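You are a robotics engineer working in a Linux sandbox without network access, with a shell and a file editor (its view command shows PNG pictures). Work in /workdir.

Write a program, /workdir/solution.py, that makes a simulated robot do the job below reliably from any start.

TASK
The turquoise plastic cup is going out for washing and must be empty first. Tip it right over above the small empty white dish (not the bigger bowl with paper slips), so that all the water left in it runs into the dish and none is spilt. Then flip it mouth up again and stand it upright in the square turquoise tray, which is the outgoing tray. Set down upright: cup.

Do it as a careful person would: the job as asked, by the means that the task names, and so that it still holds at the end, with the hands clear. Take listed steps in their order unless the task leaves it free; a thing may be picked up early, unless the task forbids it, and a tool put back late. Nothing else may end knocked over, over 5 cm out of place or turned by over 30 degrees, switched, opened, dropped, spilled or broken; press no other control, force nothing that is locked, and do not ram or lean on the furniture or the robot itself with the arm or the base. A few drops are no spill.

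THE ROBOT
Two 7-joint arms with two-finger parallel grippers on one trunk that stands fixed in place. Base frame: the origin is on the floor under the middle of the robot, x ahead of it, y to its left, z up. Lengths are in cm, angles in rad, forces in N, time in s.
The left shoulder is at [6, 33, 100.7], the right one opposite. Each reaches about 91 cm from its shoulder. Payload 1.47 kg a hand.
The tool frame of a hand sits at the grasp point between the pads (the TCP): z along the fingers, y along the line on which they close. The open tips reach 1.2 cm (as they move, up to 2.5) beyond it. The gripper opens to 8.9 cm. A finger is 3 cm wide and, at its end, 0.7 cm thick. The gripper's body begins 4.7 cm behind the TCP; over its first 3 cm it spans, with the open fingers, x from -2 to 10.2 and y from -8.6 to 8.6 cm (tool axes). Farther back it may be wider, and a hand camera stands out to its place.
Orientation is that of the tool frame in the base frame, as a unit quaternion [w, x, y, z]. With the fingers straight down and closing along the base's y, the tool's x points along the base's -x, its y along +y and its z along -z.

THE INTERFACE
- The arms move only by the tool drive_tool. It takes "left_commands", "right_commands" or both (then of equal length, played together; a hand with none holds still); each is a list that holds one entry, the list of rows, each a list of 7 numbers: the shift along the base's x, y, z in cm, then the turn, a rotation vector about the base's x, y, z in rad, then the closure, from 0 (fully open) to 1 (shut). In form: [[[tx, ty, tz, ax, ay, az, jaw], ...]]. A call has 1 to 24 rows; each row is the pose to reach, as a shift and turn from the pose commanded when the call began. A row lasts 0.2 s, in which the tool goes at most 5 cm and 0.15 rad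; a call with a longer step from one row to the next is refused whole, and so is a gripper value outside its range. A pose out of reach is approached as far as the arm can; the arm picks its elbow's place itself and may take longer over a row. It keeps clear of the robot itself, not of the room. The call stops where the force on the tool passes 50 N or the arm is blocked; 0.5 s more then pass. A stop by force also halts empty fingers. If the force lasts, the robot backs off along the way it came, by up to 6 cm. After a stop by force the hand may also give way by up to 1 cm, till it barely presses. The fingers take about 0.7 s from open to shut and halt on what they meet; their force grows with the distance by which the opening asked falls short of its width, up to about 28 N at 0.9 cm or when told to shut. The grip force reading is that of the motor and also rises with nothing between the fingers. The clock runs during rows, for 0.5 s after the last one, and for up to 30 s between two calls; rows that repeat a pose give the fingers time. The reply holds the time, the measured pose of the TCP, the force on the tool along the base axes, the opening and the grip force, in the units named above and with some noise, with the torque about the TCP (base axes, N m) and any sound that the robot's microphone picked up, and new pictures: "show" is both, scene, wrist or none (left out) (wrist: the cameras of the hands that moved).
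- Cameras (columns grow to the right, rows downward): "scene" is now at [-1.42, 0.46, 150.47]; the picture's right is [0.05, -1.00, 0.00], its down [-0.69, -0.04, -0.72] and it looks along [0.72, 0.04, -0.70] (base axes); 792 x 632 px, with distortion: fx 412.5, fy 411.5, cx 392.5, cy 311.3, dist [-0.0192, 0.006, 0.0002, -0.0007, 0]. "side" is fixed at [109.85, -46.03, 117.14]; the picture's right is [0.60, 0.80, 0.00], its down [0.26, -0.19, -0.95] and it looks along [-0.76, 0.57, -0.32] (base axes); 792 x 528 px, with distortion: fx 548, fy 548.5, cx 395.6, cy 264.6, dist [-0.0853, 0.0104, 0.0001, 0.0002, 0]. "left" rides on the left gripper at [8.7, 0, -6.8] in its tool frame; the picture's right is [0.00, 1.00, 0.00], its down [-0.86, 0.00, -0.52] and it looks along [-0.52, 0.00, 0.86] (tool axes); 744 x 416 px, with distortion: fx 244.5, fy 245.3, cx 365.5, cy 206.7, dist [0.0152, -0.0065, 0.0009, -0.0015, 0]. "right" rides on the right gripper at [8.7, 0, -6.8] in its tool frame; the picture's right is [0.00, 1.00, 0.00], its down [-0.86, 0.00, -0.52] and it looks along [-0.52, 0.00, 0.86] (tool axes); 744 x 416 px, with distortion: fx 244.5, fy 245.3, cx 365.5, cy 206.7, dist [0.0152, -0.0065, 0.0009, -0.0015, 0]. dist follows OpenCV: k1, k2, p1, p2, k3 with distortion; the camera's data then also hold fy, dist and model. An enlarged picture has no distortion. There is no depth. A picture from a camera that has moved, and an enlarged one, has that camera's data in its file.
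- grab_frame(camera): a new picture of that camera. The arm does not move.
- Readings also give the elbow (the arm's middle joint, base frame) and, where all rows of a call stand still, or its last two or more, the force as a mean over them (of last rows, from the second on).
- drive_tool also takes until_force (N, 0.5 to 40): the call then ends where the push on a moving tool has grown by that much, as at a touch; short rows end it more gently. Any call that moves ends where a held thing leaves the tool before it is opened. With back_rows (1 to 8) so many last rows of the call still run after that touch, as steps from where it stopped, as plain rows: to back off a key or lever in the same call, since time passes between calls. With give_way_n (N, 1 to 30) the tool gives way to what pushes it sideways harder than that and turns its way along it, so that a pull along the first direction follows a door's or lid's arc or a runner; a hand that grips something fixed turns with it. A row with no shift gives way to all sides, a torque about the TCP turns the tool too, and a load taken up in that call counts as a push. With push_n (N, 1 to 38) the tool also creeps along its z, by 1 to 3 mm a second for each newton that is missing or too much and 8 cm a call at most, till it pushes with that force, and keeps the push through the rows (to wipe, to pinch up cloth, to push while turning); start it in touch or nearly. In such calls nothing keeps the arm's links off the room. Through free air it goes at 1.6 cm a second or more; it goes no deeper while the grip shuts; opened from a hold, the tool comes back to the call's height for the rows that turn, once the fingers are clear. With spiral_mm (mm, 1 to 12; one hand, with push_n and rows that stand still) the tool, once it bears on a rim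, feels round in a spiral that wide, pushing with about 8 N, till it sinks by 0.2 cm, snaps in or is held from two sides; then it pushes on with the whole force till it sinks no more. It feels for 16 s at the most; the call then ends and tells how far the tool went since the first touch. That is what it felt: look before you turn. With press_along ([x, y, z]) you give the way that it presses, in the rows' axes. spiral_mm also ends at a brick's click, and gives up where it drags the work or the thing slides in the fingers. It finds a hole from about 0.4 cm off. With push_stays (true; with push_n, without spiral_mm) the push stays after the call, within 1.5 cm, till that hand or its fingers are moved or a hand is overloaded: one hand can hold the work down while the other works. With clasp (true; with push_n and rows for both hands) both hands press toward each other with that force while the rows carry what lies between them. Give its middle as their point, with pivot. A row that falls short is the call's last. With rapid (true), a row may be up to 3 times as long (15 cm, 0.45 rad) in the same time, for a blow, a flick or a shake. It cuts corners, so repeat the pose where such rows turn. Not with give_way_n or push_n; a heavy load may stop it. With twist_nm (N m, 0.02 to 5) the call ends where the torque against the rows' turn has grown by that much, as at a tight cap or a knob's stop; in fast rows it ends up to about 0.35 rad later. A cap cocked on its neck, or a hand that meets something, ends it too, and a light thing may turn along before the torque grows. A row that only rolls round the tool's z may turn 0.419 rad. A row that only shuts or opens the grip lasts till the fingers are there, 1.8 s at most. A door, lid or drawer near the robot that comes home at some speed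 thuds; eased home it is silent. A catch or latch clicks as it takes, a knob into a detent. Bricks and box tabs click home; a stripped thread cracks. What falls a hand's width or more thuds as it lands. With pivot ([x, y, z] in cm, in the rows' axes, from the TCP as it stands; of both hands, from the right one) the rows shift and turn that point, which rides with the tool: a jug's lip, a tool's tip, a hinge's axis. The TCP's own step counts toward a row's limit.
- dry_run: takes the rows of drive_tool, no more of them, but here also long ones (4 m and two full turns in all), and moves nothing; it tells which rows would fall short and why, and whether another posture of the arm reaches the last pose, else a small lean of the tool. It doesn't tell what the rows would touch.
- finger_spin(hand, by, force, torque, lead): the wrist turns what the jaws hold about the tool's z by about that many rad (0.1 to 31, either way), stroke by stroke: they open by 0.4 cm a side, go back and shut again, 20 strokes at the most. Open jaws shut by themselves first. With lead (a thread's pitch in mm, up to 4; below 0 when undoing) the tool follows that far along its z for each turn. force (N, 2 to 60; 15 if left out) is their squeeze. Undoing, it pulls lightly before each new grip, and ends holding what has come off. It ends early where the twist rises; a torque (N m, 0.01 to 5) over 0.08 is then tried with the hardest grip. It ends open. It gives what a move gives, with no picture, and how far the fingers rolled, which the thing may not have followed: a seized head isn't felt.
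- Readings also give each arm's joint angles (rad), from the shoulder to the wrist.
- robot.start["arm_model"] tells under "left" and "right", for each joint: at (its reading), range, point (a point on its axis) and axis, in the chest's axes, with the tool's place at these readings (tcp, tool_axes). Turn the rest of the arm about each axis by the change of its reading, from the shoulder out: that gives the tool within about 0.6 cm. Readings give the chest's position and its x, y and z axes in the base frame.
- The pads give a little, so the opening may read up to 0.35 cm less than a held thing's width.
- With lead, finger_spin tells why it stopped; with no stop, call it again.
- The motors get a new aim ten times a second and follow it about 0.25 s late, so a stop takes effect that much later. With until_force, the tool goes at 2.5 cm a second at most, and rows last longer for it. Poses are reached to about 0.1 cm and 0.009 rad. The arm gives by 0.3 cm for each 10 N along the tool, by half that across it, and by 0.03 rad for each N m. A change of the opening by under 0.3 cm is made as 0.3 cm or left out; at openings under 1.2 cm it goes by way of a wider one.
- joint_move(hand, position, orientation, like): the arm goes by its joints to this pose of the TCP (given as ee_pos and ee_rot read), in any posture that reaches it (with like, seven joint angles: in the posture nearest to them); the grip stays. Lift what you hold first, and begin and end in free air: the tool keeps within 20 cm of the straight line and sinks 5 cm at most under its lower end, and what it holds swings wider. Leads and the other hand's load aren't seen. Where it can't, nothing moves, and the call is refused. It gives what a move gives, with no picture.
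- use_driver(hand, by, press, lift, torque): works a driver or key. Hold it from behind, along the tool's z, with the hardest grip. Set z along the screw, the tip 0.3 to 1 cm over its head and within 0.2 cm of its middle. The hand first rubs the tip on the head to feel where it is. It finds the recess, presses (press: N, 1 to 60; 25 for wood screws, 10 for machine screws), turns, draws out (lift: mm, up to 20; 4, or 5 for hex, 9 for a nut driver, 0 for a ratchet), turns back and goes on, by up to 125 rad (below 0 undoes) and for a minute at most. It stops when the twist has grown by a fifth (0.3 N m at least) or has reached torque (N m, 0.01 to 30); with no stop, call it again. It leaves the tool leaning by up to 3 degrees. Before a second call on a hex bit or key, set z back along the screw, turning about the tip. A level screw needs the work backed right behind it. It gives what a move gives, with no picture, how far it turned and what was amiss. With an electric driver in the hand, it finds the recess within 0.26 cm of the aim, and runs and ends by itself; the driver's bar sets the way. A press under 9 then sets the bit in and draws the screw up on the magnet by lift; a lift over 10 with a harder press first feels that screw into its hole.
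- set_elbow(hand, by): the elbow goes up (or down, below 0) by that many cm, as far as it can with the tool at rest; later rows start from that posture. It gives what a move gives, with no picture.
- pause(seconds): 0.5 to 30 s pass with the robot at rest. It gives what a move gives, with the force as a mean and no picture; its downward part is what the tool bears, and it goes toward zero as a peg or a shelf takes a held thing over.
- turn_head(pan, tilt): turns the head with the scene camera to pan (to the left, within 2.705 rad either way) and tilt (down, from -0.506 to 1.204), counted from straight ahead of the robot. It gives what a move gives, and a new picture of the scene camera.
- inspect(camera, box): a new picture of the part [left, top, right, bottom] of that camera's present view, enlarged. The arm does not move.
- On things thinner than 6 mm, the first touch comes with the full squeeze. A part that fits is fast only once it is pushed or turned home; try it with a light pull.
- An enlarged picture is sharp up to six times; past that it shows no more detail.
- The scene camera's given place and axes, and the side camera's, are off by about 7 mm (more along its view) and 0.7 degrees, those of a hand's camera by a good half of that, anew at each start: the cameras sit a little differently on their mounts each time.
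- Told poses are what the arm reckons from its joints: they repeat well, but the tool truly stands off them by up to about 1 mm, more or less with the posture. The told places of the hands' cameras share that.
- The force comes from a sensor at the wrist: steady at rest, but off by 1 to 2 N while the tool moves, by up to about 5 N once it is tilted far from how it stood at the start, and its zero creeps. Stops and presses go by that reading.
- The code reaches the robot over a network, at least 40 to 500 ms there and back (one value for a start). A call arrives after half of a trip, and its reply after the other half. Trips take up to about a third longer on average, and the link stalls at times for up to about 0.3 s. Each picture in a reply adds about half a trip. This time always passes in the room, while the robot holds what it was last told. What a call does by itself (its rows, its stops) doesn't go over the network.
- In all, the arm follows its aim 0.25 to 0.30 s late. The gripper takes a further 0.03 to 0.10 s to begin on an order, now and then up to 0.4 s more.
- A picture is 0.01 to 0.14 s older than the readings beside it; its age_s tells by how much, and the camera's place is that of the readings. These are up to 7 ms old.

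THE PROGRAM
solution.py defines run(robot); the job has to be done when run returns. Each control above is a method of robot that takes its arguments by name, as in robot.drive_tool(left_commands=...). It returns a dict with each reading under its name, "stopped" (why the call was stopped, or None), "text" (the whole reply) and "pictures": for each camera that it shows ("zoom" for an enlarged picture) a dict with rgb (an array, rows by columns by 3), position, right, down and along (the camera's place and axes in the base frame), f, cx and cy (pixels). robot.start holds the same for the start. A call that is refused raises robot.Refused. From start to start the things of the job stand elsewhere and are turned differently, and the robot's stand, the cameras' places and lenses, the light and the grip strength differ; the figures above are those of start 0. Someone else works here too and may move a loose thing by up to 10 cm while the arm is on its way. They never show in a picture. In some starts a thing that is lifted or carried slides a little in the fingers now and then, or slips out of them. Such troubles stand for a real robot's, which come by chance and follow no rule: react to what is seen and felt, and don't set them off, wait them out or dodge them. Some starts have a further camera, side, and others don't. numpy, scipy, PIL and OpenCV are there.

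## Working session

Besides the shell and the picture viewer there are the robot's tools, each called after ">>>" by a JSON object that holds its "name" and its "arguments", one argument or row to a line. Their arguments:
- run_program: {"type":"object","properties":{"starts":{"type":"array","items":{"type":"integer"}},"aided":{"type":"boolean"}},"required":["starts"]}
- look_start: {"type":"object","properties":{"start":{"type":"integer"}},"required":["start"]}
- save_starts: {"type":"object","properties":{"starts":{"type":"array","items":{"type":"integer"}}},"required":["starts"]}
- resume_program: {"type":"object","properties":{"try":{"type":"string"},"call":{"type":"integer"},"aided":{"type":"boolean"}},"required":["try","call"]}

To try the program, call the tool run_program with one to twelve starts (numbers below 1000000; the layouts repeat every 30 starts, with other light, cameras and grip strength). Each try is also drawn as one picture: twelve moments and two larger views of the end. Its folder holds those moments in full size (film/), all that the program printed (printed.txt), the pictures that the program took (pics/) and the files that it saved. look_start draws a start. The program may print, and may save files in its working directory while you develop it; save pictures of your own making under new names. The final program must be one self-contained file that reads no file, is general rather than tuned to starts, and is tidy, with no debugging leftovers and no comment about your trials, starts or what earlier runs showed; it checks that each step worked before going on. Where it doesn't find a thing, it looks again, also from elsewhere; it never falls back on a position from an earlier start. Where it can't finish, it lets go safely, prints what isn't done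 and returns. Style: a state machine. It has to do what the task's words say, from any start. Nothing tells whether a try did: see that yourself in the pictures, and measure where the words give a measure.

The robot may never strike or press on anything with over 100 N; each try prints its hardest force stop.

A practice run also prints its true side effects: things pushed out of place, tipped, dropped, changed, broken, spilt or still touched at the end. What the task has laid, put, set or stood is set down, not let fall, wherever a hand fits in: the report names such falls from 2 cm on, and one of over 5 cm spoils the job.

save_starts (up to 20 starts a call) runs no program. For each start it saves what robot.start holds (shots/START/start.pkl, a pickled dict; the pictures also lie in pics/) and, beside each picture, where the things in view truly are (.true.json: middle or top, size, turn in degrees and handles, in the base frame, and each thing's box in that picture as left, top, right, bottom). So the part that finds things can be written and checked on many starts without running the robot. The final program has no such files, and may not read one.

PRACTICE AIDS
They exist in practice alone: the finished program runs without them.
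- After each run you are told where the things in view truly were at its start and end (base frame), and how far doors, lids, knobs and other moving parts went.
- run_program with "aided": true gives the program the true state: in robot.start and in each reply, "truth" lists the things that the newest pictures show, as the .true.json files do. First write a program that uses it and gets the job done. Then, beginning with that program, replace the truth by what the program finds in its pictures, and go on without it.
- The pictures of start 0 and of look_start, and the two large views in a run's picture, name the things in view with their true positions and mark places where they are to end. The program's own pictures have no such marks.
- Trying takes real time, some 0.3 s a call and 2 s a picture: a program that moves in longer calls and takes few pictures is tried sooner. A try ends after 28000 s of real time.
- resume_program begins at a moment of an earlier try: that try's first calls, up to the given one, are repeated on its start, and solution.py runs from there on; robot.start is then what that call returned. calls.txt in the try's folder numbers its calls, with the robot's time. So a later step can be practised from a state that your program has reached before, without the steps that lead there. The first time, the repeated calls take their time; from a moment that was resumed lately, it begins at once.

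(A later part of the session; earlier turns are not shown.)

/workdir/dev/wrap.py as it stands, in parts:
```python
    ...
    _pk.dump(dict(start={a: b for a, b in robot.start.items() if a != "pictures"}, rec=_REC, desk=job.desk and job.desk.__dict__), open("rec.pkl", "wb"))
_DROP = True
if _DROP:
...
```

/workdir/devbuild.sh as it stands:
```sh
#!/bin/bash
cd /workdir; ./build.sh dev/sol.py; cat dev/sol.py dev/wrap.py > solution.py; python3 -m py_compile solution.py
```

```bash
cd /workdir && sed -i 's/^_DROP = True/_DROP = False/' dev/wrap.py && ls runs | tail -30 && ls runs/017_start0 runs/017_start0/pics | head -80 && cat dev/t28.py dev/t29.py dev/lg.sh dev/wid.py dev/ed.py dev/sum.sh
```

```text
011_start26
011_start6
011_start8
012_start30
012_start31
012_start32
012_start33
012_start34
012_start35
012_start36
012_start37
012_start38
012_start39
012_start40
012_start41
013_start39
014_start39
015_start34
015_start39
015_start41
015_start8
016_start26
016_start35
016_start39
017_start0
017_start1
017_start12
017_start3
017_start4
017_start7
runs/017_start0:
calls.txt
film
film.png
log.txt
pics
printed.txt
rec.pkl
solution.py

runs/017_start0/pics:
000_left.json
000_left.png
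000_right.json
000_right.png
000_scene.json
000_scene.png
000_side.json
000_side.png
001_left.json
001_left.png
002_right.json
002_right.png
005_left.json
005_left.png
006_right.json
006_right.png
012_left.json
012_left.png
013_right.json
013_right.png
014_scene.json
014_scene.png
018_left.json
018_left.png
019_right.json
019_right.png
022_left.json
022_left.png
025_left.json
025_left.png
030_left.json
030_left.png
031_right.json
031_right.png
032_scene.json
032_scene.png
035_left.json
035_left.png
036_right.json
036_right.png
053_left.json
053_left.png
055_right.json
055_right.png
060_left.json
060_left.png
061_right.json
061_right.png
065_left.json
065_left.png
066_right.json
066_right.png
070_left.json
070_left.png
071_right.json
071_right.png
076_left.json
076_left.png
077_right.json
077_right.png
078_scene.json
078_scene.png
082_right.json
082_right.png
083_left.json
083_left.png
084_scene.json
084_scene.png
086_right.json
from rec import *
# re-identify the cup on the recorded later surveys
for run in sys.argv[1:]:
    rig,d=load(run); R=d['rec']; idx=[i for i,r in enumerate(R) if r['state']=='survey']
    groups=[g for g in np.split(idx,np.where(np.diff(idx)>1)[0]+1)][1:]
    for g in groups:
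        rs=[R[i] for i in g[:4]]; views=[view(rig,r) for r in rs]; tray=Pose(*rs[-1]['poses']['tray']); t=rs[-1]['truth']['cup']
        views=[v.without(tray_hull(tray)).outside(rs[-1]['places']['dish']) for v in views]; t0=time.process_time()
        f=find(views,FALLEN_CUP); u=find(views,CUP)
        print(run,'true',t['centre'],t['tilt'],'| est',f and (f.place+f.axes@CUP_MIDDLE,round(np.degrees(tilt_of(f))),round(f.score,2)),'| upright',u and (u.place[:2],round(u.score,2)),'%.1fs'%(time.process_time()-t0))
        if f and tilt_of(f)>0.25:
            desk=Desk.__new__(Desk); desk.__dict__.update(d['desk'])
            for hand in HANDS:
                t0=time.process_time(); pl=Planner(rig.arms[hand],desk,rs[-1]['places']['dish'],tray.place,rig.arms[other(hand)].balls_at(WATCH)); w=pl.right_up(f) or pl.lay_down(f)
                print('   ',hand,w and {k:np.round(w[k],2) for k in('cost','spot','lay_heading','level_heading','entry') if k in w},'%.1fs'%(time.process_time()-t0))
from rec import *
ims=[]
for run in sys.argv[1:]:
    rig,d=load(run); R=d['rec']; idx=[i for i,r in enumerate(R) if r['state']=='survey']
    for g in [g for g in np.split(idx,np.where(np.diff(idx)>1)[0]+1)][1:2]:
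        rs=[R[i] for i in g[:4]]; views=[view(rig,r) for r in rs]; tray=Pose(*rs[-1]['poses']['tray'])
        f=find([v.without(tray_hull(tray)).outside(rs[-1]['places']['dish']) for v in views],FALLEN_CUP)
        for v in views:
            sc=4; big=cv2.resize(v.rgb,None,fx=sc,fy=sc,interpolation=cv2.INTER_CUBIC)
            if f:
                sh=cup_outline((v.eye-f.place)@f.axes)
                for u in v.project(f.place+sh.points@f.axes.T): cv2.circle(big,tuple(((u+0.5)*sc).round().astype(int)),2,(255,255,0),-1)
            u=(v.project(tpos(rs[-1],'cup'))*sc).round().astype(int); big=np.pad(big,((600,600),(600,600),(0,0))); u=np.clip(u,-300,[big.shape[1]-900,big.shape[0]-900])+600
            h=170; ims.append(big[u[1]-h:u[1]+h,u[0]-h:u[0]+h])
sheet(ims,4)
#!/bin/bash
# lg.sh run fromSTATE nlines
awk "/^$2/{f=1} f" /workdir/runs/$1/log.txt | grep -v "joint_move" | sed 's/drive_tool//; s/\[ *-\?[0-9.]\+ \+-\?[0-9.]\+ \+-\?[0-9.]\+ \+-\?[0-9.]\+ \+-\?[0-9.]\+ \+-\?[0-9.]\+ \+-\?[0-9.]\+ *\]//g; s/.name.: .brush water cup., //; s/.size.: [^]]*], //' | cut -c1-${4:-170} | grep -v "w [56]\.[0-9]* 0\.[0-9] F.*\] $" | head -${3:-60}
import sys,glob,re
for d in sorted(glob.glob(f'/workdir/runs/{sys.argv[1]}_start*'),key=lambda d:int(d.split('start')[1])):
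    o=[];st=''
    for l in open(d+'/log.txt'):
        if re.match(r'^[A-Z_]+$',l.strip()):
            st=l.strip(); 
            if st in('POUR','TURN_UP','CARRY_TO_TRAY','RELEASE','REGRIP'): o.append('|'+st[:3])
        m=re.search(r'drive_tool.* w ([0-9.]+) ([0-9.]+)',l)
        if m and float(m[1])<8 and st!="RELEASE": o.append('%.2f/%.0f'%(float(m[1]),float(m[2])))
        m=re.search(r'hold \[ ?(\S+) +(\S+) +(\S+) *\] pitch (\S+)',l)
        if m: o.append('<%.1f,%.1f,%.0f>'%(float(m[1]),float(m[3]),float(m[4])))
    if len(o)>3: print(d.split('/')[-1],' '.join(o))
def sub(f,a,b):
    s=open(f).read(); assert s.count(a)==1,(f,a,s.count(a)); open(f,'w').write(s.replace(a,b))
def cut(f,a,b,new):
    s=open(f).read(); i=s.index(a); j=s.index(b,i); open(f,'w').write(s[:i]+new+s[j:])
H,V,P,R,J=['/workdir/src/'+n for n in ('a_head.py','b_vision.py','c_plan.py','d_rig.py','e_job.py')]
#!/bin/bash
for d in /workdir/runs/$1_start*; do echo "== $(basename $d): $(grep -E '^[A-Z_]+$' $d/log.txt | cut -c1-9 | tr 'A-Z\n' 'a-z ' | sed 's/survey take_watc plan approach grasp lift route carry_to_ pour turn_up route carry_to_ set_down release check finish/PLAIN/')"; grep -E "MOVED|SETBACK|REFUSED|Traceback|None" $d/log.txt | cut -c1-${2:-170} | head -${3:-8}; done
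```

```bash
cd /workdir && cut -c1-210 runs/017_start0/log.txt | grep -v "joint_move" | head -220
```

```text
SURVEY
   places tray [-0.17 -0.42] cup [ 0.14 -0.34] dish [-0.25 -0.03] cup axis [0. 0. 1.] {'name': 'brush water cup', 'centre': [70.9, 6.9, 79.9], 'size': [7.2, 7.0, 8.5], 'yaw': -40.0, 'tilt': 0, 'foot_top_z': [75
TAKE_WATCH
   places tray [-0.17 -0.42] cup [ 0.14 -0.34] dish [-0.25 -0.03] cup axis [0. 0. 1.] {'name': 'brush water cup', 'centre': [70.9, 6.9, 79.9], 'size': [7.2, 7.0, 8.5], 'yaw': -40.0, 'tilt': 0, 'foot_top_z': [75
PLAN
   way left cpu 8.7 cost 2.51 pitch 15 grasp_heading 8 pour_heading 24 put_heading -15 side 1.0 aim [0. 0.] aside [0. 0. 0.] entry [ 0.69  0.11 -0.05  2.07 -1.83  0.78  2.19] before [ 0.86  0.63  0.1   1.86 -2.
APPROACH
   locate ['left', 'right'] cup moved 0.67 at [71.17  6.79] err [ 0.27 -0.11]; dish moved 0.08 at [52.17 18.  ] err [-0.23 -0.  ]; tray moved 0.04 at [ 54.91 -16.21] err [-0.19 -0.41];
      drive_tool left t 38.5 [62.2, 5.56, 84.03] [ 0.58  0.55  0.1   2.08 -2.17  1.02  2.68] w 8.9 0.0 F [-0.2, 0.2, 0.4] 
   locate ['left'] cup moved 0.45 at [71.33  6.88] err [ 0.43 -0.02];
      drive_tool left t 40.0 [62.29, 5.72, 83.92] [ 0.58  0.55  0.1   2.08 -2.17  1.02  2.68] w 8.9 0.0 F [-0.1, 0.1, 0.3] 
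      drive_tool left t 42.8 [70.95, 6.84, 81.61] [ 0.49  0.76  0.07  1.79 -2.25  0.91  2.64] w 8.9 0.1 F [-0.5, 0.3, 0.3] 
GRASP
      drive_tool left t 44.3 [70.83, 6.81, 81.77] [ 0.49  0.75  0.07  1.79 -2.25  0.91  2.64] w 8.9 0.1 F [-0.2, 0.2, 0.4] 
      drive_tool left t 46.3 [70.84, 6.73, 81.74] [ 0.49  0.76  0.07  1.79 -2.23  0.92  2.63] w 6.85 18.1 F [0.1, 0.5, 0.7] 
LIFT
      drive_tool left t 48.6 [70.8, 6.75, 86.41] [ 0.47  0.65  0.08  1.82 -2.19  0.87  2.57] w 6.85 17.9 F [-0.4, 0.3, -0.2] 
ROUTE
   locate ['left', 'right', 'scene'] dish moved 0.04 at [52.16 18.  ] err [-0.24 -0.  ];
   hold [-0.43  0.23  5.98] pitch 14.6 err [ 0.24 -0.03  0.18] {'yaw': -41.0, 'tilt': 0, 'foot_top_z': [80.2, 88.8]}
   way left cpu 0.8 cost 2.36 pitch 15 pour_heading 24 put_heading -23 side 1.0 aim [0. 0.] aside [0. 0. 0.] before [ 0.69  0.61  0.24  1.92 -2.45  0.85  2.63]
CARRY_TO_DISH
      drive_tool left t 54.9 [50.59, 20.45, 86.7] [ 0.58  0.17  0.11  2.59 -1.93  1.18  2.77] w 6.75 15.4 F [-0.2, 0.1, -0.7] 
   locate ['left', 'right'] dish moved 0.25 at [52.21 17.91] err [-0.19 -0.09];
   hold [-0.44  0.23  5.68] pitch 14.2 err [0.27 0.02 0.07] {'yaw': -27.0, 'tilt': 1, 'foot_top_z': [80.9, 89.5]}
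POUR
      drive_tool left t 60.4 [50.59, 23.38, 87.07] [ 0.59  0.2   0.07  2.65 -2.01  1.31  1.89] w 6.75 15.2 F [-0.2, 0.2, -0.3] 
      drive_tool left t 65.0 [51.24, 20.8, 89.25] [ 0.69  0.33  0.07  2.58 -1.97  1.56  1.12] w 6.75 14.7 F [0.1, 0.4, 0.1] 
      drive_tool left t 68.6 [51.86, 17.58, 92.88] [ 0.84  0.4   0.01  2.48 -1.92  1.72  0.16] w 6.53 0.0 F [-0.1, 0.4, 0.3] stopped in row 15 (left hand): the held thing left the tool; the commanded pose is no
   SETBACK stopped in row 15 (left hand): the held thing left the tool; the commanded pose is now the measured one
RECOVER
      pause left t 70.3 [51.87, 17.59, 92.86] [ 0.84  0.4   0.01  2.48 -1.92  1.72  0.16] w 6.53 0.2 F [-0.1, 0.4, 0.3] 
      drive_tool left t 71.6 [51.87, 17.59, 92.87] [ 0.84  0.4   0.01  2.48 -1.92  1.72  0.16] w 6.21 0.1 F [-0.2, 0.3, 0.2] 
      drive_tool left t 73.0 [51.87, 17.59, 92.87] [ 0.84  0.4   0.01  2.48 -1.92  1.72  0.16] w 5.92 0.1 F [-0.2, 0.4, 0.3] 
      drive_tool left t 74.3 [51.87, 17.59, 92.87] [ 0.84  0.4   0.01  2.48 -1.92  1.72  0.16] w 5.6 0.1 F [-0.2, 0.3, 0.4] 
      drive_tool left t 75.7 [51.87, 17.59, 92.87] [ 0.84  0.4   0.01  2.48 -1.92  1.72  0.16] w 5.31 0.0 F [-0.2, 0.3, 0.4] 
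   SETBACK the cup has left the fingers
RECOVER
      drive_tool left t 77.5 [51.87, 17.59, 92.87] [ 0.84  0.4   0.01  2.48 -1.92  1.72  0.16] w 8.9 0.1 F [-0.2, 0.3, 0.4] 
      drive_tool left t 79.4 [51.85, 17.6, 105.07] [ 0.81 -0.01  0.    2.56 -1.97  1.58 -0.14] w 8.9 0.0 F [0.0, 0.6, 0.3] 
SURVEY
   places tray [-0.18 -0.62] cup [ 0.79 -0.47] dish [-0.19 -0.09] cup axis [ 0.15  0.   -0.99] {'name': 'brush water cup', 'centre': [52.5, 18.2, 80.3], 'size': [7.2, 7.0, 8.5], 'yaw': 76.0, 'tilt': 180, 'foot_
TAKE_WATCH
   places tray [-0.18 -0.62] cup [ 0.79 -0.47] dish [-0.19 -0.09] cup axis [ 0.15  0.   -0.99] {'name': 'brush water cup', 'centre': [52.5, 18.2, 80.3], 'size': [7.2, 7.0, 8.5], 'yaw': 76.0, 'tilt': 180, 'foot_
PLAN
   way right cpu 5.5 cost 13.38 pitch -25 lay_heading 120 spot [57.  -1.  75.6] entry [ 1.51  0.27 -0.33  1.88 -1.46  1.02  2.07] before [ 1.34  0.84 -0.35  1.68 -1.67  0.83  2.51]
APPROACH
   locate ['right', 'left', 'scene'] cup moved 0.33 at [52.68 17.85] err [ 0.78 -0.5 ]; dish moved None at [52.21 17.91] err [-0.19 -0.09]; tray moved 0.81 at [ 54.99 -16.1 ] err [-0.11 -0.3 ];
      drive_tool right t 148.2 [44.09, 17.58, 84.58] [ 1.48  0.68 -0.31  1.86 -1.57  0.97  2.45] w 8.9 0.0 F [0.8, -0.6, 1.1] 
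   locate ['right', 'left'] cup moved 0.52 at [52.66 17.95] err [ 0.78 -0.27];
      drive_tool right t 150.6 [43.93, 17.54, 84.56] [ 1.49  0.67 -0.31  1.87 -1.58  0.96  2.49] w 8.9 0.1 F [0.7, -0.8, 0.8] 
      drive_tool right t 153.4 [52.66, 17.95, 81.96] [ 1.33  0.84 -0.34  1.67 -1.67  0.83  2.5 ] w 8.9 0.1 F [0.8, -1.0, 0.4] 
GRASP
      drive_tool right t 156.3 [44.01, 17.68, 84.59] [ 1.47  0.67 -0.29  1.87 -1.61  0.97  2.5 ] w 8.9 0.1 F [0.9, -0.9, 0.7] 
   SETBACK the cup is not between the fingers
RECOVER
      drive_tool right t 157.7 [44.05, 17.66, 84.58] [ 1.47  0.67 -0.29  1.87 -1.61  0.97  2.5 ] w 8.9 0.2 F [0.8, -1.1, 0.7] 
      drive_tool right t 160.2 [44.04, 17.59, 105.02] [ 1.48  0.28 -0.3   1.87 -1.46  1.02  2.06] w 8.9 0.1 F [1.0, -0.9, 0.6] 
SURVEY
   places tray [-0.18 -0.6 ] cup [ 0.55 -0.5 ] dish [-0.19 -0.09] cup axis [ 0.06  0.   -1.  ] {'name': 'brush water cup', 'centre': [52.5, 18.2, 80.3], 'size': [7.2, 7.0, 8.5], 'yaw': 76.0, 'tilt': 180, 'foot_
TAKE_WATCH
   places tray [-0.18 -0.6 ] cup [ 0.55 -0.5 ] dish [-0.19 -0.09] cup axis [ 0.06  0.   -1.  ] {'name': 'brush water cup', 'centre': [52.5, 18.2, 80.3], 'size': [7.2, 7.0, 8.5], 'yaw': 76.0, 'tilt': 180, 'foot_
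PLAN
   way right cpu 5.6 cost 13.00 pitch -15 lay_heading 120 spot [57.  -1.  75.6] entry [ 1.35  0.55 -0.05  1.52 -1.38  1.44  2.07] before [ 1.23  0.99 -0.12  1.42 -1.49  1.24  2.4 ]
APPROACH
   locate ['right', 'left', 'scene'] cup moved 0.28 at [52.77 17.81] err [ 0.51 -0.51]; dish moved None at [52.21 17.91] err [-0.19 -0.09]; tray moved 0.83 at [ 55.03 -16.09] err [-0.07 -0.29];
      drive_tool right t 225.4 [43.96, 20.02, 83.94] [ 1.34  0.92 -0.05  1.48 -1.42  1.38  2.37] w 8.9 0.0 F [0.6, -0.8, 1.2] 
   locate ['right', 'left'] cup moved 0.55 at [52.8  17.86] err [ 0.56 -0.25];
      drive_tool right t 227.9 [43.94, 19.96, 83.8] [ 1.34  0.91 -0.05  1.5  -1.42  1.37  2.42] w 8.9 0.0 F [0.4, -0.7, 1.2] 
      drive_tool right t 230.6 [52.6, 18.09, 82.07] [ 1.22  0.99 -0.11  1.42 -1.5   1.23  2.41] w 8.9 0.1 F [0.5, -0.7, 1.2] 
GRASP
      drive_tool right t 232.4 [53.08, 17.87, 82.6] [ 1.22  0.97 -0.11  1.42 -1.5   1.22  2.4 ] w 8.9 0.2 F [0.4, -0.8, 1.0] 
      drive_tool right t 234.2 [53.07, 17.89, 82.61] [ 1.22  0.97 -0.11  1.42 -1.5   1.22  2.4 ] w 6.14 18.1 F [0.3, -0.8, 1.1] 
LAY_DOWN
      drive_tool right t 236.1 [53.06, 17.85, 88.55] [ 1.22  0.84 -0.11  1.48 -1.49  1.23  2.33] w 6.14 18.3 F [0.6, -0.7, 0.8] 
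      drive_tool right t 239.5 [55.5, 7.67, 88.53] [ 0.71  0.51  0.12  1.69 -0.75  0.83  2.  ] w 6.14 17.6 F [-0.4, -0.4, -0.1] 
      drive_tool right t 242.9 [57.83, -2.59, 88.47] [0.1  0.58 0.39 1.56 0.18 1.08 1.39] w 6.14 17.5 F [0.9, -0.5, -0.1] 
      drive_tool right t 244.4 [57.9, -2.54, 81.9] [0.12 0.67 0.37 1.61 0.18 0.94 1.35] w 6.14 18.3 F [1.0, -0.4, 0.3] 
SET_DOWN
      drive_tool right t 249.4 [57.89, -2.49, 78.09] [0.13 0.73 0.35 1.62 0.17 0.86 1.33] w 6.14 17.9 F [0.8, -0.3, 0.7] stopped in row 21 (right hand): the force on the tool changed by as much as was asked; th
RELEASE
      drive_tool right t 250.9 [57.89, -2.49, 78.09] [0.13 0.73 0.35 1.62 0.17 0.86 1.33] w 7.55 0.1 F [0.9, -0.5, 0.3] 
      drive_tool right t 253.5 [59.49, -5.36, 86.49] [0.08 0.61 0.35 1.55 0.19 1.06 1.32] w 7.55 0.1 F [0.8, -0.5, 0.1] 
      drive_tool right t 255.1 [59.47, -5.35, 86.46] [0.08 0.61 0.35 1.55 0.19 1.06 1.32] w 8.83 0.0 F [0.9, -0.4, 0.3] 
      drive_tool right t 257.4 [59.52, -5.34, 104.98] [0.1  0.53 0.35 1.15 0.19 1.53 1.45] w 8.83 0.1 F [1.0, -0.4, 0.1] 
SURVEY
   places tray [ 0.08 -0.3 ] cup [-0.13 -0.4 ] dish [-0.28  0.02] cup axis [-0.52  0.84  0.15] {'name': 'brush water cup', 'centre': [56.7, -0.5, 78.8], 'size': [7.2, 7.0, 8.5], 'yaw': 32.0, 'tilt': 85, 'foot_t
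TAKE_WATCH
   places tray [ 0.08 -0.3 ] cup [-0.13 -0.4 ] dish [-0.28  0.02] cup axis [-0.52  0.84  0.15] {'name': 'brush water cup', 'centre': [56.7, -0.5, 78.8], 'size': [7.2, 7.0, 8.5], 'yaw': 32.0, 'tilt': 85, 'foot_t
PLAN
   way left cpu 2.7 cost 1.21 pitch 15 level_heading -5 put_heading -15 entry [0.17 0.47 0.38 1.23 0.08 1.48 2.68] before [ 0.91  0.63  0.04  1.86 -2.19  0.86  2.58]
APPROACH
   locate ['left', 'right'] cup moved 0.35 at [58.8  -4.36] err [-0.07 -0.27]; dish moved 0.06 at [52.13 18.03] err [-0.27  0.03]; tray moved 0.56 at [ 55.   -15.97] err [-0.1  -0.17];
      drive_tool left t 301.6 [57.06, 2.63, 87.84] [0.21 0.54 0.3  1.6  0.11 1.05 2.58] w 8.9 0.1 F [0.3, 0.3, -0.1] 
   locate ['left'] cup moved 0.31 at [58.88 -4.27] err [-0.03 -0.19];
      drive_tool left t 303.2 [57.06, 2.65, 87.83] [0.2  0.54 0.3  1.61 0.12 1.04 2.57] w 8.9 0.1 F [0.3, 0.3, -0.3] 
      drive_tool left t 306.0 [55.85, 0.76, 79.17] [0.24 0.66 0.31 1.68 0.08 0.84 2.61] w 8.9 0.0 F [-0.3, 0.4, -0.2] 
GRASP
      drive_tool left t 307.6 [56.03, 1.12, 79.11] [0.23 0.66 0.31 1.7  0.09 0.83 2.59] w 8.9 0.1 F [0.3, 0.5, -0.4] 
      drive_tool left t 309.4 [56.04, 1.13, 79.13] [0.23 0.66 0.31 1.7  0.09 0.83 2.59] w 6.78 17.8 F [0.3, 0.7, 0.0] 
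RIGHT_UP
      drive_tool left t 311.7 [56.02, 1.13, 88.49] [0.22 0.52 0.32 1.63 0.12 1.03 2.61] w 6.72 15.3 F [0.0, 0.5, -0.9] 
      drive_tool left t 313.9 [56.56, 0.21, 88.01] [ 0.39  0.53  0.25  1.59 -0.23  1.04  2.55] w 6.56 0.1 F [0.1, 0.7, -0.3] stopped in row 8 (left hand): the held thing left the tool; the commanded pose is now
   SETBACK stopped in row 8 (left hand): the held thing left the tool; the commanded pose is now the measured one
RECOVER
      pause left t 315.6 [56.54, 0.17, 88.01] [ 0.39  0.53  0.26  1.59 -0.22  1.04  2.55] w 6.56 0.0 F [0.2, 0.6, -0.1]  thud
      drive_tool left t 317.0 [56.54, 0.17, 88.01] [ 0.39  0.53  0.26  1.59 -0.22  1.04  2.55] w 6.24 0.0 F [0.3, 0.5, -0.1]  thud
      drive_tool left t 318.4 [56.54, 0.17, 88.01] [ 0.39  0.53  0.26  1.59 -0.22  1.04  2.55] w 5.95 0.1 F [0.3, 0.6, -0.1]  thud
      drive_tool left t 319.7 [56.54, 0.17, 88.01] [ 0.39  0.53  0.26  1.59 -0.22  1.04  2.55] w 5.57 0.1 F [0.3, 0.6, -0.2]  thud
      drive_tool left t 321.1 [56.54, 0.17, 88.02] [ 0.39  0.53  0.26  1.59 -0.22  1.04  2.55] w 5.25 0.2 F [0.2, 0.5, -0.1]  thud
   SETBACK the cup has left the fingers
RECOVER
      drive_tool left t 322.9 [56.54, 0.17, 88.01] [ 0.39  0.53  0.26  1.59 -0.22  1.04  2.55] w 8.83 0.0 F [0.2, 0.6, -0.2]  thud
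      drive_tool left t 325.3 [56.54, 0.24, 104.98] [ 0.43  0.47  0.25  1.2  -0.18  1.49  2.49] w 8.83 0.0 F [0.4, 0.8, -0.1]  thud
SURVEY
   places tray [ 0.09 -0.3 ] cup [-0.17 -0.27] dish [-0.29  0.03] cup axis [-0.31  0.92  0.25] {'name': 'brush water cup', 'centre': [55.7, 2.0, 78.8], 'size': [7.2, 7.0, 8.5], 'yaw': 18.0, 'tilt': 85, 'foot_to
TAKE_WATCH
   places tray [ 0.09 -0.3 ] cup [-0.17 -0.27] dish [-0.29  0.03] cup axis [-0.31  0.92  0.25] {'name': 'brush water cup', 'centre': [55.7, 2.0, 78.8], 'size': [7.2, 7.0, 8.5], 'yaw': 18.0, 'tilt': 85, 'foot_to
PLAN
   way left cpu 3.0 cost 1.13 pitch 15 level_heading -5 put_heading -15 entry [ 0.65  0.09  0.02  1.76 -0.27  1.11  2.58] before [ 1.09  0.64 -0.16  1.84 -2.15  0.78  2.64]
APPROACH
   locate ['left', 'right'] cup moved 0.52 at [57.   -2.06] err [-0.12 -0.19]; dish moved 0.46 at [52.26 18.13] err [-0.14  0.13]; tray moved 0.60 at [ 55.13 -15.87] err [ 0.03 -0.07];
      drive_tool left t 370.1 [52.29, 2.54, 88.09] [ 0.65  0.26  0.01  2.04 -0.4   0.69  2.78] w 8.83 0.0 F [0.2, 0.5, -0.1]  thud
   locate ['left'] cup moved 0.48 at [57.13 -1.98] err [ 0.06 -0.09];
      drive_tool left t 371.7 [52.34, 2.74, 88.0] [ 0.64  0.26  0.01  2.05 -0.4   0.67  2.77] w 8.83 0.0 F [0.2, 0.6, -0.3]  thud
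      drive_tool left t 374.5 [55.11, 3.4, 79.49] [ 0.63  0.48 -0.04  2.   -0.45  0.5   2.8 ] w 8.83 0.1 F [0.0, 0.7, -0.3]  thud
GRASP
      drive_tool left t 376.2 [55.49, 3.82, 78.92] [ 0.62  0.49 -0.05  2.   -0.46  0.48  2.79] w 8.83 0.1 F [0.1, 0.5, -0.2]  thud
      drive_tool left t 378.2 [55.47, 3.81, 78.93] [ 0.62  0.49 -0.05  2.   -0.46  0.48  2.79] w 6.85 18.7 F [-0.1, 0.4, 0.1]  thud
RIGHT_UP
      drive_tool left t 380.6 [55.51, 3.77, 88.57] [ 0.6   0.31 -0.01  1.96 -0.36  0.7   2.68] w 6.85 17.8 F [0.2, 0.9, -0.5]  thud
      drive_tool left t 384.1 [56.24, 1.19, 87.41] [ 0.88  0.39 -0.14  2.01 -1.27  0.74  2.75] w 6.85 18.0 F [0.2, 0.9, -0.5]  thud
      drive_tool left t 387.7 [57.09, -1.56, 86.41] [ 1.    0.46 -0.23  2.14 -2.22  0.85  2.77] w 6.85 18.3 F [0.1, 0.9, -0.1]  thud
ROUTE
   locate ['left', 'right', 'scene'] dish moved None at [52.26 18.13] err [-0.14  0.13];
   hold [-0.15  0.32  5.93] pitch 9.5 err [ 0.34 -0.07  0.12] {'yaw': -83.0, 'tilt': 9, 'foot_top_z': [79.8, 89.5]}
   way left cpu 0.7 cost 4.54 pitch 10 pour_heading 36 put_heading -11 side 1.0 aim [0. 0.] aside [0. 0. 0.] before [ 1.11  0.68 -0.15  1.84 -2.11  0.94  2.67]
CARRY_TO_DISH
      drive_tool left t 394.0 [50.36, 20.44, 86.62] [ 1.01  0.33 -0.23  2.45 -1.62  1.29  2.77] w 6.85 18.1 F [0.4, 0.7, -0.2]  thud
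   locate ['left', 'right'] dish moved 0.13 at [52.27 18.08] err [-0.13  0.08];
   hold [-0.21  0.28  6.03] pitch 9.0 err [0.38 0.13 0.04] {'yaw': -42.0, 'tilt': 4, 'foot_top_z': [80.3, 89.3]}
POUR
      drive_tool left t 399.3 [49.54, 22.74, 87.36] [ 1.06  0.33 -0.28  2.51 -1.66  1.36  1.86] w 6.72 19.1 F [0.3, 1.1, -0.3] stopped in row 19 (left hand): the held thing left the tool; the commanded pose is 
   SETBACK stopped in row 19 (left hand): the held thing left the tool; the commanded pose is now the measured one
RECOVER
      pause left t 401.0 [49.54, 22.73, 87.37] [ 1.06  0.33 -0.28  2.51 -1.66  1.36  1.86] w 6.72 17.9 F [0.1, 0.8, -0.3]  thud
TURN_UP
      drive_tool left t 404.1 [50.35, 20.29, 86.14] [ 1.02  0.36 -0.24  2.44 -1.62  1.29  2.79] w 6.72 17.5 F [0.3, 0.7, -0.3]  thud
   way left cpu 0.0 cost 4.54 pitch 10 pour_heading 36 put_heading -11 side 1.0 aim [0. 0.] aside [0. 0. 0.] before [ 1.11  0.68 -0.15  1.84 -2.11  0.94  2.67]
ROUTE
   locate ['left', 'right'] dish moved 0.11 at [52.3  18.05] err [-0.1   0.05];
   hold [-0.31  0.31  5.35] pitch 6.6 err [0.35 0.29 0.03] {'yaw': -40.0, 'tilt': 6, 'foot_top_z': [80.2, 89.8]}
   way left cpu 0.4 cost 6.60 pitch 7 pour_heading 40 side 1.0 aim [0. 0.] aside [0. 0. 0.] before [ 1.04  0.42 -0.22  2.38 -1.53  1.36  2.78]
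CARRY_TO_DISH
      drive_tool left t 406.8 [50.19, 20.15, 86.07] [ 1.03  0.43 -0.22  2.37 -1.53  1.37  2.78] w 6.72 17.6 F [0.5, 0.6, -0.6]  thud
   locate ['left', 'right'] dish moved 0.12 at [52.34 18.03] err [-0.06  0.03];
   hold [-0.26  0.37  5.34] pitch 6.2 err [0.32 0.24 0.08] {'yaw': -36.0, 'tilt': 5, 'foot_top_z': [80.3, 89.5]}
POUR
      drive_tool left t 412.1 [48.64, 22.82, 87.51] [ 1.03  0.36 -0.22  2.47 -1.57  1.42  1.85] w 6.72 18.1 F [0.3, 0.7, -0.5]  thud
      drive_tool left t 416.7 [50.25, 20.68, 89.04] [ 1.08  0.43 -0.25  2.39 -1.56  1.49  1.01] w 6.72 18.0 F [0.2, 0.8, -0.2]  thud
      drive_tool left t 419.8 [51.91, 18.16, 90.84] [ 1.09  0.48 -0.24  2.29 -1.55  1.55  0.24] w 6.59 0.1 F [0.4, 0.8, -0.4] stopped in row 13 (left hand): the held thing left the tool; the commanded pose is n
   SETBACK stopped in row 13 (left hand): the held thing left the tool; the commanded pose is now the measured one
RECOVER
      pause left t 421.5 [51.92, 18.16, 90.86] [ 1.09  0.48 -0.24  2.29 -1.55  1.55  0.24] w 6.59 0.1 F [0.3, 0.8, -0.2]  thud
      drive_tool left t 422.9 [51.92, 18.16, 90.86] [ 1.09  0.48 -0.24  2.29 -1.55  1.55  0.24] w 6.21 0.0 F [0.3, 0.8, -0.2]  thud
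      drive_tool left t 424.2 [51.92, 18.16, 90.86] [ 1.09  0.48 -0.24  2.29 -1.55  1.55  0.24] w 5.89 0.2 F [0.4, 0.9, -0.2]  thud
      drive_tool left t 425.6 [51.92, 18.16, 90.86] [ 1.09  0.48 -0.24  2.29 -1.55  1.55  0.24] w 5.6 0.0 F [0.4, 1.0, -0.2]  thud
      drive_tool left t 427.0 [51.92, 18.16, 90.86] [ 1.09  0.48 -0.24  2.29 -1.55  1.55  0.24] w 5.28 0.1 F [0.4, 0.9, -0.1]  thud
   SETBACK the cup has left the fingers
RECOVER
      drive_tool left t 428.7 [51.92, 18.16, 90.86] [ 1.09  0.48 -0.24  2.29 -1.55  1.55  0.24] w 8.9 0.0 F [0.3, 1.0, -0.2]  thud
      drive_tool left t 430.9 [51.85, 18.18, 104.99] [ 1.1   0.09 -0.24  2.34 -1.62  1.61 -0.08] w 8.9 0.0 F [0.4, 0.7, 0.0]  thud
SURVEY
   places tray [-0.13 -0.49] cup [-0.2   0.05] dish [-0.06  0.03] cup axis [ 0.21 -0.88 -0.42] {'name': 'brush water cup', 'centre': [51.1, 19.9, 80.9], 'size': [7.2, 7.0, 8.5], 'yaw': 75.0, 'tilt': 114, 'foot_
TAKE_WATCH
   places tray [-0.13 -0.49] cup [-0.2   0.05] dish [-0.06  0.03] cup axis [ 0.21 -0.88 -0.42] {'name': 'brush water cup', 'centre': [51.1, 19.9, 80.9], 'size': [7.2, 7.0, 8.5], 'yaw': 75.0, 'tilt': 114, 'foot_
PLAN
   way left cpu 4.5 cost 12.24 pitch -15 lay_heading 240 spot [57.  -1.  75.6] entry [ 0.33  0.02  0.04  1.78 -0.16  1.43  2.19] before [ 0.31  0.24  0.01  2.19 -0.23  0.79  2.28]
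APPROACH
   locate ['left', 'right'] cup moved 0.38 at [50.11 23.81] err [-0.17  0.14]; dish moved 0.20 at [52.32 18.11] err [-0.08  0.11]; tray moved 0.79 at [ 54.86 -15.99] err [-0.24 -0.19];
      drive_tool left t 479.2 [50.83, 19.96, 90.9] [ 0.29  0.11  0.07  2.07 -0.19  1.05  2.24] w 8.9 0.1 F [0.1, 0.5, 0.2]  thud
   locate ['left'] cup moved 0.32 at [50.17 23.86] err [-0.05  0.2 ];
      drive_tool left t 480.8 [50.81, 19.96, 90.87] [ 0.29  0.11  0.07  2.07 -0.19  1.04  2.24] w 8.9 0.0 F [0.0, 0.6, 0.1]  thud
      drive_tool left t 483.6 [50.77, 21.49, 82.01] [ 0.27  0.24  0.04  2.19 -0.23  0.79  2.28] w 8.9 0.0 F [-0.1, 0.5, 0.0]  thud
GRASP
      drive_tool left t 485.2 [50.85, 21.69, 82.07] [ 0.27  0.25  0.04  2.18 -0.23  0.81  2.27] w 8.9 0.0 F [-0.3, 0.3, -0.1]  thud
      drive_tool left t 486.8 [50.85, 21.68, 82.08] [ 0.27  0.25  0.04  2.18 -0.23  0.81  2.27] w 6.34 19.0 F [-0.3, 0.2, -0.1]  thud
LAY_DOWN
      drive_tool left t 488.7 [50.88, 21.65, 88.5] [ 0.27  0.13  0.04  2.12 -0.2   0.97  2.23] w 6.34 16.7 F [-0.3, 0.5, -0.7]  thud
      drive_tool left t 492.6 [57.89, 0.52, 88.45] [0.21 0.6  0.29 1.51 0.24 1.09 1.39] w 6.14 16.1 F [-0.3, 0.6, -0.4]  thud
      drive_tool left t 494.8 [57.86, 0.54, 81.99] [0.22 0.68 0.28 1.57 0.24 0.95 1.35] w 6.11 16.1 F [-0.2, 0.5, -0.6]  thud
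SET_DOWN
      drive_tool left t 499.2 [57.91, 0.48, 78.6] [0.23 0.74 0.28 1.58 0.24 0.89 1.33] w 6.11 16.1 F [-0.2, 0.7, 0.3] stopped in row 19 (left hand): the force on the tool changed by as much as was asked; the co
RELEASE
      drive_tool left t 500.7 [57.86, 0.49, 78.57] [0.23 0.74 0.28 1.58 0.24 0.89 1.33] w 7.49 0.1 F [-0.2, 0.5, -0.1]  thud
      drive_tool left t 503.3 [59.49, 3.39, 86.93] [0.18 0.62 0.27 1.51 0.24 1.08 1.33] w 7.49 0.0 F [-0.2, 0.7, -0.5]  thud
      drive_tool left t 505.1 [59.49, 3.39, 86.94] [0.18 0.62 0.27 1.51 0.24 1.08 1.33] w 8.9 0.0 F [-0.1, 0.7, -0.5]  thud
      drive_tool left t 507.4 [59.48, 3.37, 105.07] [0.2  0.55 0.27 1.11 0.23 1.54 1.46] w 8.9 0.1 F [-0.2, 0.5, -0.5]  thud
SURVEY
   places tray [-0.14 -0.56] cup [2.31 3.6 ] dish [-0.3  -0.08] cup axis [0. 0. 1.] {'name': 'brush water cup', 'centre': [56.3, -1.9, 78.8], 'size': [7.2, 7.0, 8.5], 'yaw': -56.0, 'tilt': 85, 'foot_top_z': [74
GIVE_UP
```

```bash
cd /workdir && for r in 009 010 011 012; do echo "=== $r"; python3 dev/wid.py $r | sed 's/<[^>]*>//g; s/  */ /g' | cut -c1-330; done
```

```text
=== 009
009_start17 6.91/22 6.91/22 6.91/22 |POU 6.91/22 6.91/21 6.91/21 |TUR 6.91/21 6.91/21 |CAR 6.91/21 6.91/21 6.91/21 |REL
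009_start18 6.80/28 6.80/27 6.80/28 6.80/28 |POU 6.80/28 6.80/27 6.80/27 |TUR 6.80/28 6.80/27 |CAR 6.80/27 6.80/27 6.80/27 |REL
009_start19 6.97/28 6.97/28 6.97/28 |POU 6.97/28 6.97/27 6.97/27 |TUR 6.97/27 6.97/27 |CAR 6.97/27 6.97/27 6.97/28 |REL
009_start20 6.80/28 6.80/28 6.80/28 |POU 6.80/28 6.80/27 6.80/28 |TUR 6.80/27 6.80/27 |CAR 6.80/28 6.80/28 6.80/27 |REL
009_start21 6.83/28 6.83/28 6.83/28 6.83/28 |POU 6.83/28 6.67/24 6.59/28 |TUR 6.59/27 6.59/27 |CAR 6.51/25 6.51/26 6.51/26 |REL
009_start22 6.83/28 6.83/28 6.83/27 |POU 6.83/28 6.83/27 6.83/27 |TUR 6.83/27 6.83/27 |CAR 6.83/27 6.83/27 6.83/27 |REL
009_start23 6.96/27 6.96/27 6.96/27 |POU 6.96/26 6.96/26 6.96/26 |TUR 6.96/27 6.96/26 |CAR 6.96/27 6.96/26 6.96/26 |REL
009_start24 6.96/28 6.99/28 6.99/27 |POU 6.99/28 6.99/28 6.99/28 |TUR 6.99/28 6.92/27 |CAR 6.68/26 |CAR 6.68/26 6.68/26 6.68/26 |REL
009_start25 6.96/28 6.96/28 6.96/28 |POU 6.96/28 6.84/24 6.84/25 |TUR 6.84/24 6.84/24 |CAR 6.75/28 6.75/27 6.75/28 |REL
009_start26 6.91/28 6.85/26 6.85/26 |POU 6.85/26 6.85/25 6.85/26 |TUR 6.72/28 6.72/27 |CAR 6.02/28 6.02/27 6.02/28 6.02/28 |CAR 6.02/28 6.02/27 6.02/27 |REL
009_start27 6.87/28 6.87/28 6.87/28 |POU 6.87/28 6.87/27 6.87/27 |TUR 6.87/28 6.87/27 |CAR 6.87/27 6.87/27 6.87/27 |REL
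009_start28 6.93/28 6.93/28 6.93/28 |POU 6.93/28 6.93/27 6.93/27 |TUR 6.93/27 6.85/26 |CAR 6.85/26 6.85/26 6.85/26 |REL
=== 010
010_start2 6.89/28 6.89/28 6.89/27 6.89/28 |POU 6.89/28 6.89/27 6.89/27 |TUR 6.89/28 6.75/24 |CAR 6.69/28 6.69/27 6.69/28 |REL
010_start6 6.84/28 6.84/27 6.84/28 |POU 6.84/28 6.84/27 6.84/27 |TUR 6.70/24 6.55/27 |CAR 5.62/28 |REG 3.46/1
010_start8 6.80/28 6.89/28 6.89/28 6.80/28 |POU 6.80/28 6.80/28 6.64/24 |TUR 6.49/25 6.36/27 |REG 6.36/27
010_start9 6.80/28 6.80/28 6.80/28 |POU 6.80/28 6.80/28 6.80/27 |TUR 6.80/27 6.80/28 |CAR 6.80/27 6.80/27 6.80/27 |REL
010_start21 6.83/28 6.83/28 6.89/28 6.89/28 |POU 6.89/28 6.89/28 6.80/28 |TUR 6.67/24 6.56/26 |REG 5.67/25 5.67/27 |REG 5.64/26
010_start23 6.96/26 6.96/27 6.96/26 |POU 6.96/27 6.96/26 6.96/26 |TUR 6.96/26 6.96/26 |CAR 6.96/26 6.96/26 6.96/26 |REL
010_start26 6.91/28 6.91/28 6.91/28 |POU 6.78/25 6.78/24 6.78/25 |TUR 6.78/25 6.66/26 |CAR 6.43/25 |REG 6.37/24 6.37/24 6.37/24 |REL 7.04/28 7.04/28 |CAR 0.00/20
010_start29 6.92/28 6.95/28 6.95/28 |POU 6.95/28 6.95/28 6.95/28 |TUR 6.88/27 6.88/26 |CAR 6.73/28 |CAR 6.73/27 6.73/28 6.73/28 |REL
=== 011
011_start6 6.84/18 6.84/18 6.70/15 6.70/15 6.70/15 |POU 6.62/16 6.62/15 6.62/15 |TUR 6.62/15 6.62/14 |CAR 6.55/16 6.44/15 |REG 6.44/15 6.44/15 6.44/15 |REL 7.06/18 6.98/16 |CAR 6.98/16 6.98/15 6.98/15 |REL
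011_start8 6.80/19 6.80/18 6.80/18 |POU 6.80/18 6.80/17 6.80/17 |TUR 6.80/18 6.51/0 6.25/0 5.92/0 5.63/0 5.24/0
011_start10 6.97/18 6.99/15 6.99/15 |POU 6.99/15 6.99/14 6.99/15 |TUR 6.99/15 6.99/14 |CAR 6.91/15 6.91/15 6.91/16 6.91/16 |REL
011_start16 6.92/18 6.92/18 6.92/18 |POU 6.92/18 6.92/18 6.92/17 |TUR 6.92/17 6.92/18 |CAR 6.80/15 6.80/15 |CAR 6.80/15 6.80/15 6.80/15 |REL
011_start21 6.83/18 6.83/18 6.83/18 6.83/18 |POU 6.83/18 6.83/17 6.83/18 |TUR 6.83/18 6.83/18 |CAR 6.75/16 6.75/16 6.75/15 6.75/16 |REL
011_start26 6.91/18 6.91/19 6.88/16 |POU 6.88/18 6.88/17 6.78/15 |TUR 6.78/15 6.78/15 |CAR 6.72/16 6.56/0 6.27/0 5.89/0 5.60/1 5.31/0 7.17/18 7.17/18 |CAR 7.17/16 7.17/16 7.10/16 |REL
=== 012
012_start30 6.88/18 6.88/19 6.88/18 |POU 6.88/18 6.88/17 6.88/17 |TUR 6.88/18 6.88/17 |CAR 6.88/17 6.88/17 6.88/18 6.88/18 |REL
012_start31 6.80/4 6.80/4 6.80/4 |POU 6.80/4 6.80/4 6.80/3 |TUR 6.80/4 6.80/4 |CAR 6.80/3 6.80/4 6.72/3 |REL
012_start32 6.89/18 6.89/18 6.89/18 |POU 6.89/18 6.89/17 6.81/16 |TUR 6.81/15 6.68/27 6.68/17 |CAR 6.68/17 6.55/16 |CAR 6.55/16 6.55/16 6.55/16 |REL
012_start33 6.88/5 6.88/6 6.88/5 |POU 6.88/6 6.88/5 6.88/5 |TUR 6.88/5 6.88/5 |CAR 6.88/5 6.88/5 6.88/5 6.84/5 |REL
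012_start34 6.81/4 6.81/4 6.81/5 |POU 6.81/4 6.81/5 6.81/4 |TUR 6.81/4 6.81/4 |CAR 6.81/4 6.81/4 6.81/4 6.60/0 6.60/20 |REL
012_start35 6.95/17 6.95/18 6.95/18 |POU 6.95/18 6.95/17 6.95/17 |TUR 6.80/20 6.80/20 |CAR 6.72/1 6.55/0 6.28/1 5.92/0 5.65/1 5.25/1 7.08/18 7.05/20 |CAR 7.05/19 7.05/19 6.95/18 6.95/18 |CAR 6.95/17 6.95/17 6.95/17 |REL
012_start36 6.80/18 6.80/17 6.80/18 |POU 6.80/17 6.80/17 6.80/17 |TUR 6.80/17 6.80/17 |CAR 6.80/17 6.80/16 6.80/17 6.80/17 |REL
012_start37 6.96/20 7.04/20 7.04/20 |POU 7.04/20 7.04/19 7.04/19 |TUR 7.04/19 7.04/20 |CAR 7.04/19 7.04/19 7.04/19 7.04/19 |REL
012_start38 6.85/18 6.85/18 6.85/19 |POU 6.85/18 6.85/18 6.85/18 |TUR 6.85/18 6.85/18 |CAR 6.85/17 6.85/18 6.85/18 6.85/18 |REL
012_start39 6.97/19 6.97/18 6.84/17 |POU 6.84/16 6.84/16 6.84/16 |TUR 6.84/16 6.84/11 6.55/1 6.24/0 5.93/0 5.59/0 5.33/0 7.05/19 7.05/19 |CAR 7.05/19 6.97/16 6.97/16 6.97/17 |REL
012_start40 6.92/18 6.84/16 6.84/17 |POU 6.84/17 6.71/17 6.71/16 6.71/17 |TUR 6.53/16 6.37/22 6.37/22 |REG 6.19/19 6.19/19 6.16/18 |REL 7.05/18 7.05/17 |CAR 7.05/18 7.05/17 7.05/17 7.05/17 |REL
012_start41 7.00/19 7.00/19 7.00/19 |POU 7.00/19 7.00/18 7.00/18 |TUR 7.00/18 6.88/15 |CAR 6.80/16 6.56/0 6.24/0 5.96/0 5.55/0
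```

```bash
cd /workdir && grep -H -B1 "left the tool" runs/0{07,08,09,10,11,12,13,14,15,16}_start*/log.txt | grep -v SETBACK | grep -v '^--' | sed 's/runs.//; s/.log.txt//; s/drive_tool//; s/\[ *-\?[0-9.]\+ \+-\?[0-9.]\+ \+-\?[0-9.]\+ \+-\?[0-9.]\+ \+-\?[0-9.]\+ \+-\?[0-9.]\+ \+\(-\?[0-9.]\+\) *\]/j7=\1/g; s/ (.*//; s/  */ /g' | cut -c1-170 | head -70
```

```text
008_start10-CARRY_TO_TRAY
008_start10: right t 77.1 [68.01, -26.17, 87.23] j7=2.62 w 0.0 22.8 F [-0.5, 0.0, 0.1] stopped in row 16
010_start21-REGRIP
010_start21: left t 84.3 [59.44, -1.08, 86.2] j7=2.65 w 5.67 25.2 F [0.4, 0.3, 0.3] stopped in row 16
010_start26-CARRY_TO_TRAY
010_start26: left t 124.7 [56.09, -16.35, 87.91] j7=2.56 w 0.0 19.7 F [0.7, -0.1, 0.0] stopped in row 7
010_start6-LIFT
010_start6: left t 99.6 [64.37, -12.07, 84.21] j7=2.57 w 3.46 1.1 F [0.2, -0.5, -0.8] stopped in row 4
011_start26- right t 78.4 [63.73, -2.99, 86.99] j7=2.52 w 6.72 15.9 F [1.4, -1.0, -3.9] 
011_start26: right t 80.6 [60.87, -11.63, 87.13] j7=2.57 w 6.56 0.1 F [1.0, -1.3, -3.3] stopped in row 9
011_start8- left t 73.0 [83.62, 27.39, 89.18] j7=0.76 w 6.8 17.7 F [-0.2, 2.3, -0.7] 
011_start8: left t 78.2 [83.75, 26.02, 86.58] j7=2.19 w 6.51 0.1 F [-0.4, 1.8, -0.6] stopped in row 18
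012_start34- left t 96.6 [56.51, -14.32, 85.75] j7=2.64 w 6.81 3.9 F [0.4, 0.0, -0.5] 
012_start34: left t 100.9 [56.4, -14.43, 80.22] j7=2.7 w 6.6 0.0 F [0.3, -0.1, -0.3] stopped in row 19
012_start35-CARRY_TO_TRAY
012_start35: left t 96.3 [65.14, -13.63, 86.05] j7=-2.66 w 6.72 1.1 F [0.1, -0.1, 0.1] stopped in row 12
012_start39- left t 93.1 [75.24, 32.93, 89.24] j7=1.3 w 6.84 15.8 F [0.4, 1.1, 3.9] 
012_start39: left t 98.2 [74.32, 31.36, 86.52] j7=2.5 w 6.84 11.2 F [-0.5, 1.7, 4.6] stopped in row 18
012_start41- left t 88.7 [68.41, 9.27, 86.25] j7=2.72 w 6.8 16.3 F [0.1, 0.1, -0.7] 
012_start41: left t 91.3 [63.76, -3.75, 85.94] j7=2.71 w 6.56 0.0 F [0.4, -0.1, -0.5] stopped in row 10
015_start39-TURN_UP
015_start39: left t 88.1 [75.23, 31.34, 89.02] j7=0.91 w 6.53 0.0 F [0.6, 1.0, 3.9] stopped in row 13
015_start39- left t 198.6 [74.91, 29.44, 83.03] j7=1.99 w 6.55 0.2 F [0.7, 0.5, 3.4] 
015_start39: left t 201.5 [74.89, 29.56, 83.32] j7=1.99 w 6.4 14.5 F [-0.4, 1.0, 6.2] stopped in row 3
015_start41-CARRY_TO_TRAY
015_start41: left t 84.1 [61.93, -7.57, 85.74] j7=2.68 w 6.56 0.1 F [0.0, 0.1, -0.4] stopped in row 19
015_start41- right t 169.5 [64.51, -9.83, 86.36] j7=2.7 w 6.77 16.3 F [1.1, -0.7, 0.4] 
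015_start41: right t 173.1 [58.14, 4.93, 86.61] j7=2.63 w 6.48 5.7 F [0.6, -0.2, 0.1] stopped in row 13
015_start8-CARRY_TO_TRAY
015_start8: left t 80.5 [73.89, 0.64, 86.14] j7=2.28 w 6.51 0.1 F [-0.9, 2.0, -0.4] stopped in row 10
016_start39- left t 89.1 [75.1, 32.05, 89.19] j7=1.28 w 6.81 19.2 F [0.2, 1.3, 3.6] 
016_start39: left t 93.6 [74.33, 19.34, 86.39] j7=2.32 w 6.53 0.0 F [0.3, 1.7, 3.9] stopped in row 17
016_start39-RIGHT_UP
016_start39: left t 335.6 [55.15, 24.98, 85.7] j7=2.47 w 6.55 0.1 F [0.0, 0.9, 0.9] stopped in row 6grep: runs/013_start*/log.txt: No such file or directory
grep: runs/014_start*/log.txt: No such file or directory
```

```bash
cd /workdir && cat dev/rec.py && ./devbuild.sh && cd dev && python3 t28.py 017_start0
```

```text
import sys,pickle,glob,time; sys.path.insert(0,'/workdir/dev'); sys.path.insert(0,'/workdir')
from sol import *
import sol
np.set_printoptions(precision=2,suppress=True,linewidth=220)
class Fake:
    def __init__(s,start): s.start=start
class _U(pickle.Unpickler):
    def find_class(s,m,n):
        return getattr(sol,n) if n in('Pose','Readings','Ways') else super().find_class(m,n)
def load(run):
    d=_U(open(f'/workdir/runs/{run}/rec.pkl','rb')).load(); rig=Rig(Fake(d['start'])); rig.mounts=d['rec'][-1]['mounts']
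    for r in d['rec']:
        r['now']=Readings(r['now']); r['hold']=r['hold'] and Pose(*r['hold'])
    return rig,d
def view(rig,r):
    v=rig.view(r['camera'],r['now']); v.rgb=r['now']['pictures'][r['camera']]['rgb']
    if r['hold'] is not None: v.hide(cup_hull(within(r['now'].tool(r['hand']),inverse(r['hold']))))
    return v
def tpos(r,n):
    t=r['truth'][n]; return np.array(t.get('centre') or t['top'],float)
def crop(v,p,half=60,scale=3,img=None):
    u=v.project(np.array(p,float)).round().astype(int); im=np.pad(v.rgb if img is None else img,((300,300),(300,300),(0,0)))
    u=np.clip(u,-200,[v.rgb.shape[1]+200,v.rgb.shape[0]+200])+300
    return cv2.resize(im[u[1]-half:u[1]+half,u[0]-half:u[0]+half],None,fx=scale,fy=scale,interpolation=cv2.INTER_CUBIC)
def sheet(ims,n,f='/workdir/pics/a.png'):
    ims=list(ims)+[ims[0]*0]*(-len(ims)%n)
    cv2.imwrite(f,np.vstack([np.hstack(ims[i:i+n]) for i in range(0,len(ims),n)])[...,::-1])
017_start0 true [52.5, 18.2, 80.3] 180 | est None | upright None 2.4s
017_start0 true [52.5, 18.2, 80.3] 180 | est None | upright None 2.3s
017_start0 true [56.7, -0.5, 78.8] 85 | est (array([56.57, -0.9 , 78.51]), 81, np.float64(0.82)) | upright None 1.9s
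    left {'cost': np.float64(2.15), 'level_heading': np.float64(-0.09), 'entry': array([0.17, 0.47, 0.38, 1.23, 0.08, 1.48, 2.68])} 1.5s
    right {'cost': np.float64(2.68), 'level_heading': np.float64(0.39), 'entry': array([ 0.78,  0.16, -0.03,  1.69, -0.37,  1.11, -1.14])} 1.2s
017_start0 true [55.7, 2.0, 78.8] 85 | est (array([55.53,  1.72, 78.71]), 76, np.float64(0.8)) | upright None 1.8s
    left {'cost': np.float64(2.08), 'level_heading': np.float64(-0.08), 'entry': array([ 0.66,  0.09,  0.02,  1.76, -0.28,  1.11,  2.59])} 1.3s
    right {'cost': np.float64(2.74), 'level_heading': np.float64(0.44), 'entry': array([ 1.09,  0.25, -0.34,  1.59, -0.25,  1.15, -0.94])} 1.3s
017_start0 true [51.1, 19.9, 80.9] 114 | est (array([50.9 , 19.95, 80.93]), 115, np.float64(0.74)) | upright None 2.3s
    left {'cost': np.float64(12.24), 'spot': array([57. , -1. , 75.6]), 'lay_heading': np.float64(4.19), 'entry': array([ 0.33,  0.02,  0.04,  1.78, -0.16,  1.43,  2.19])} 2.4s
    right {'cost': np.float64(13.07), 'spot': array([57. , -1. , 75.6]), 'lay_heading': np.float64(2.09), 'entry': array([ 0.59,  0.64,  0.3 ,  1.  ,  0.08,  1.31, -1.  ])} 1.7s
017_start0 true [56.3, -1.9, 78.8] 85 | est None | upright None 1.6s
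```

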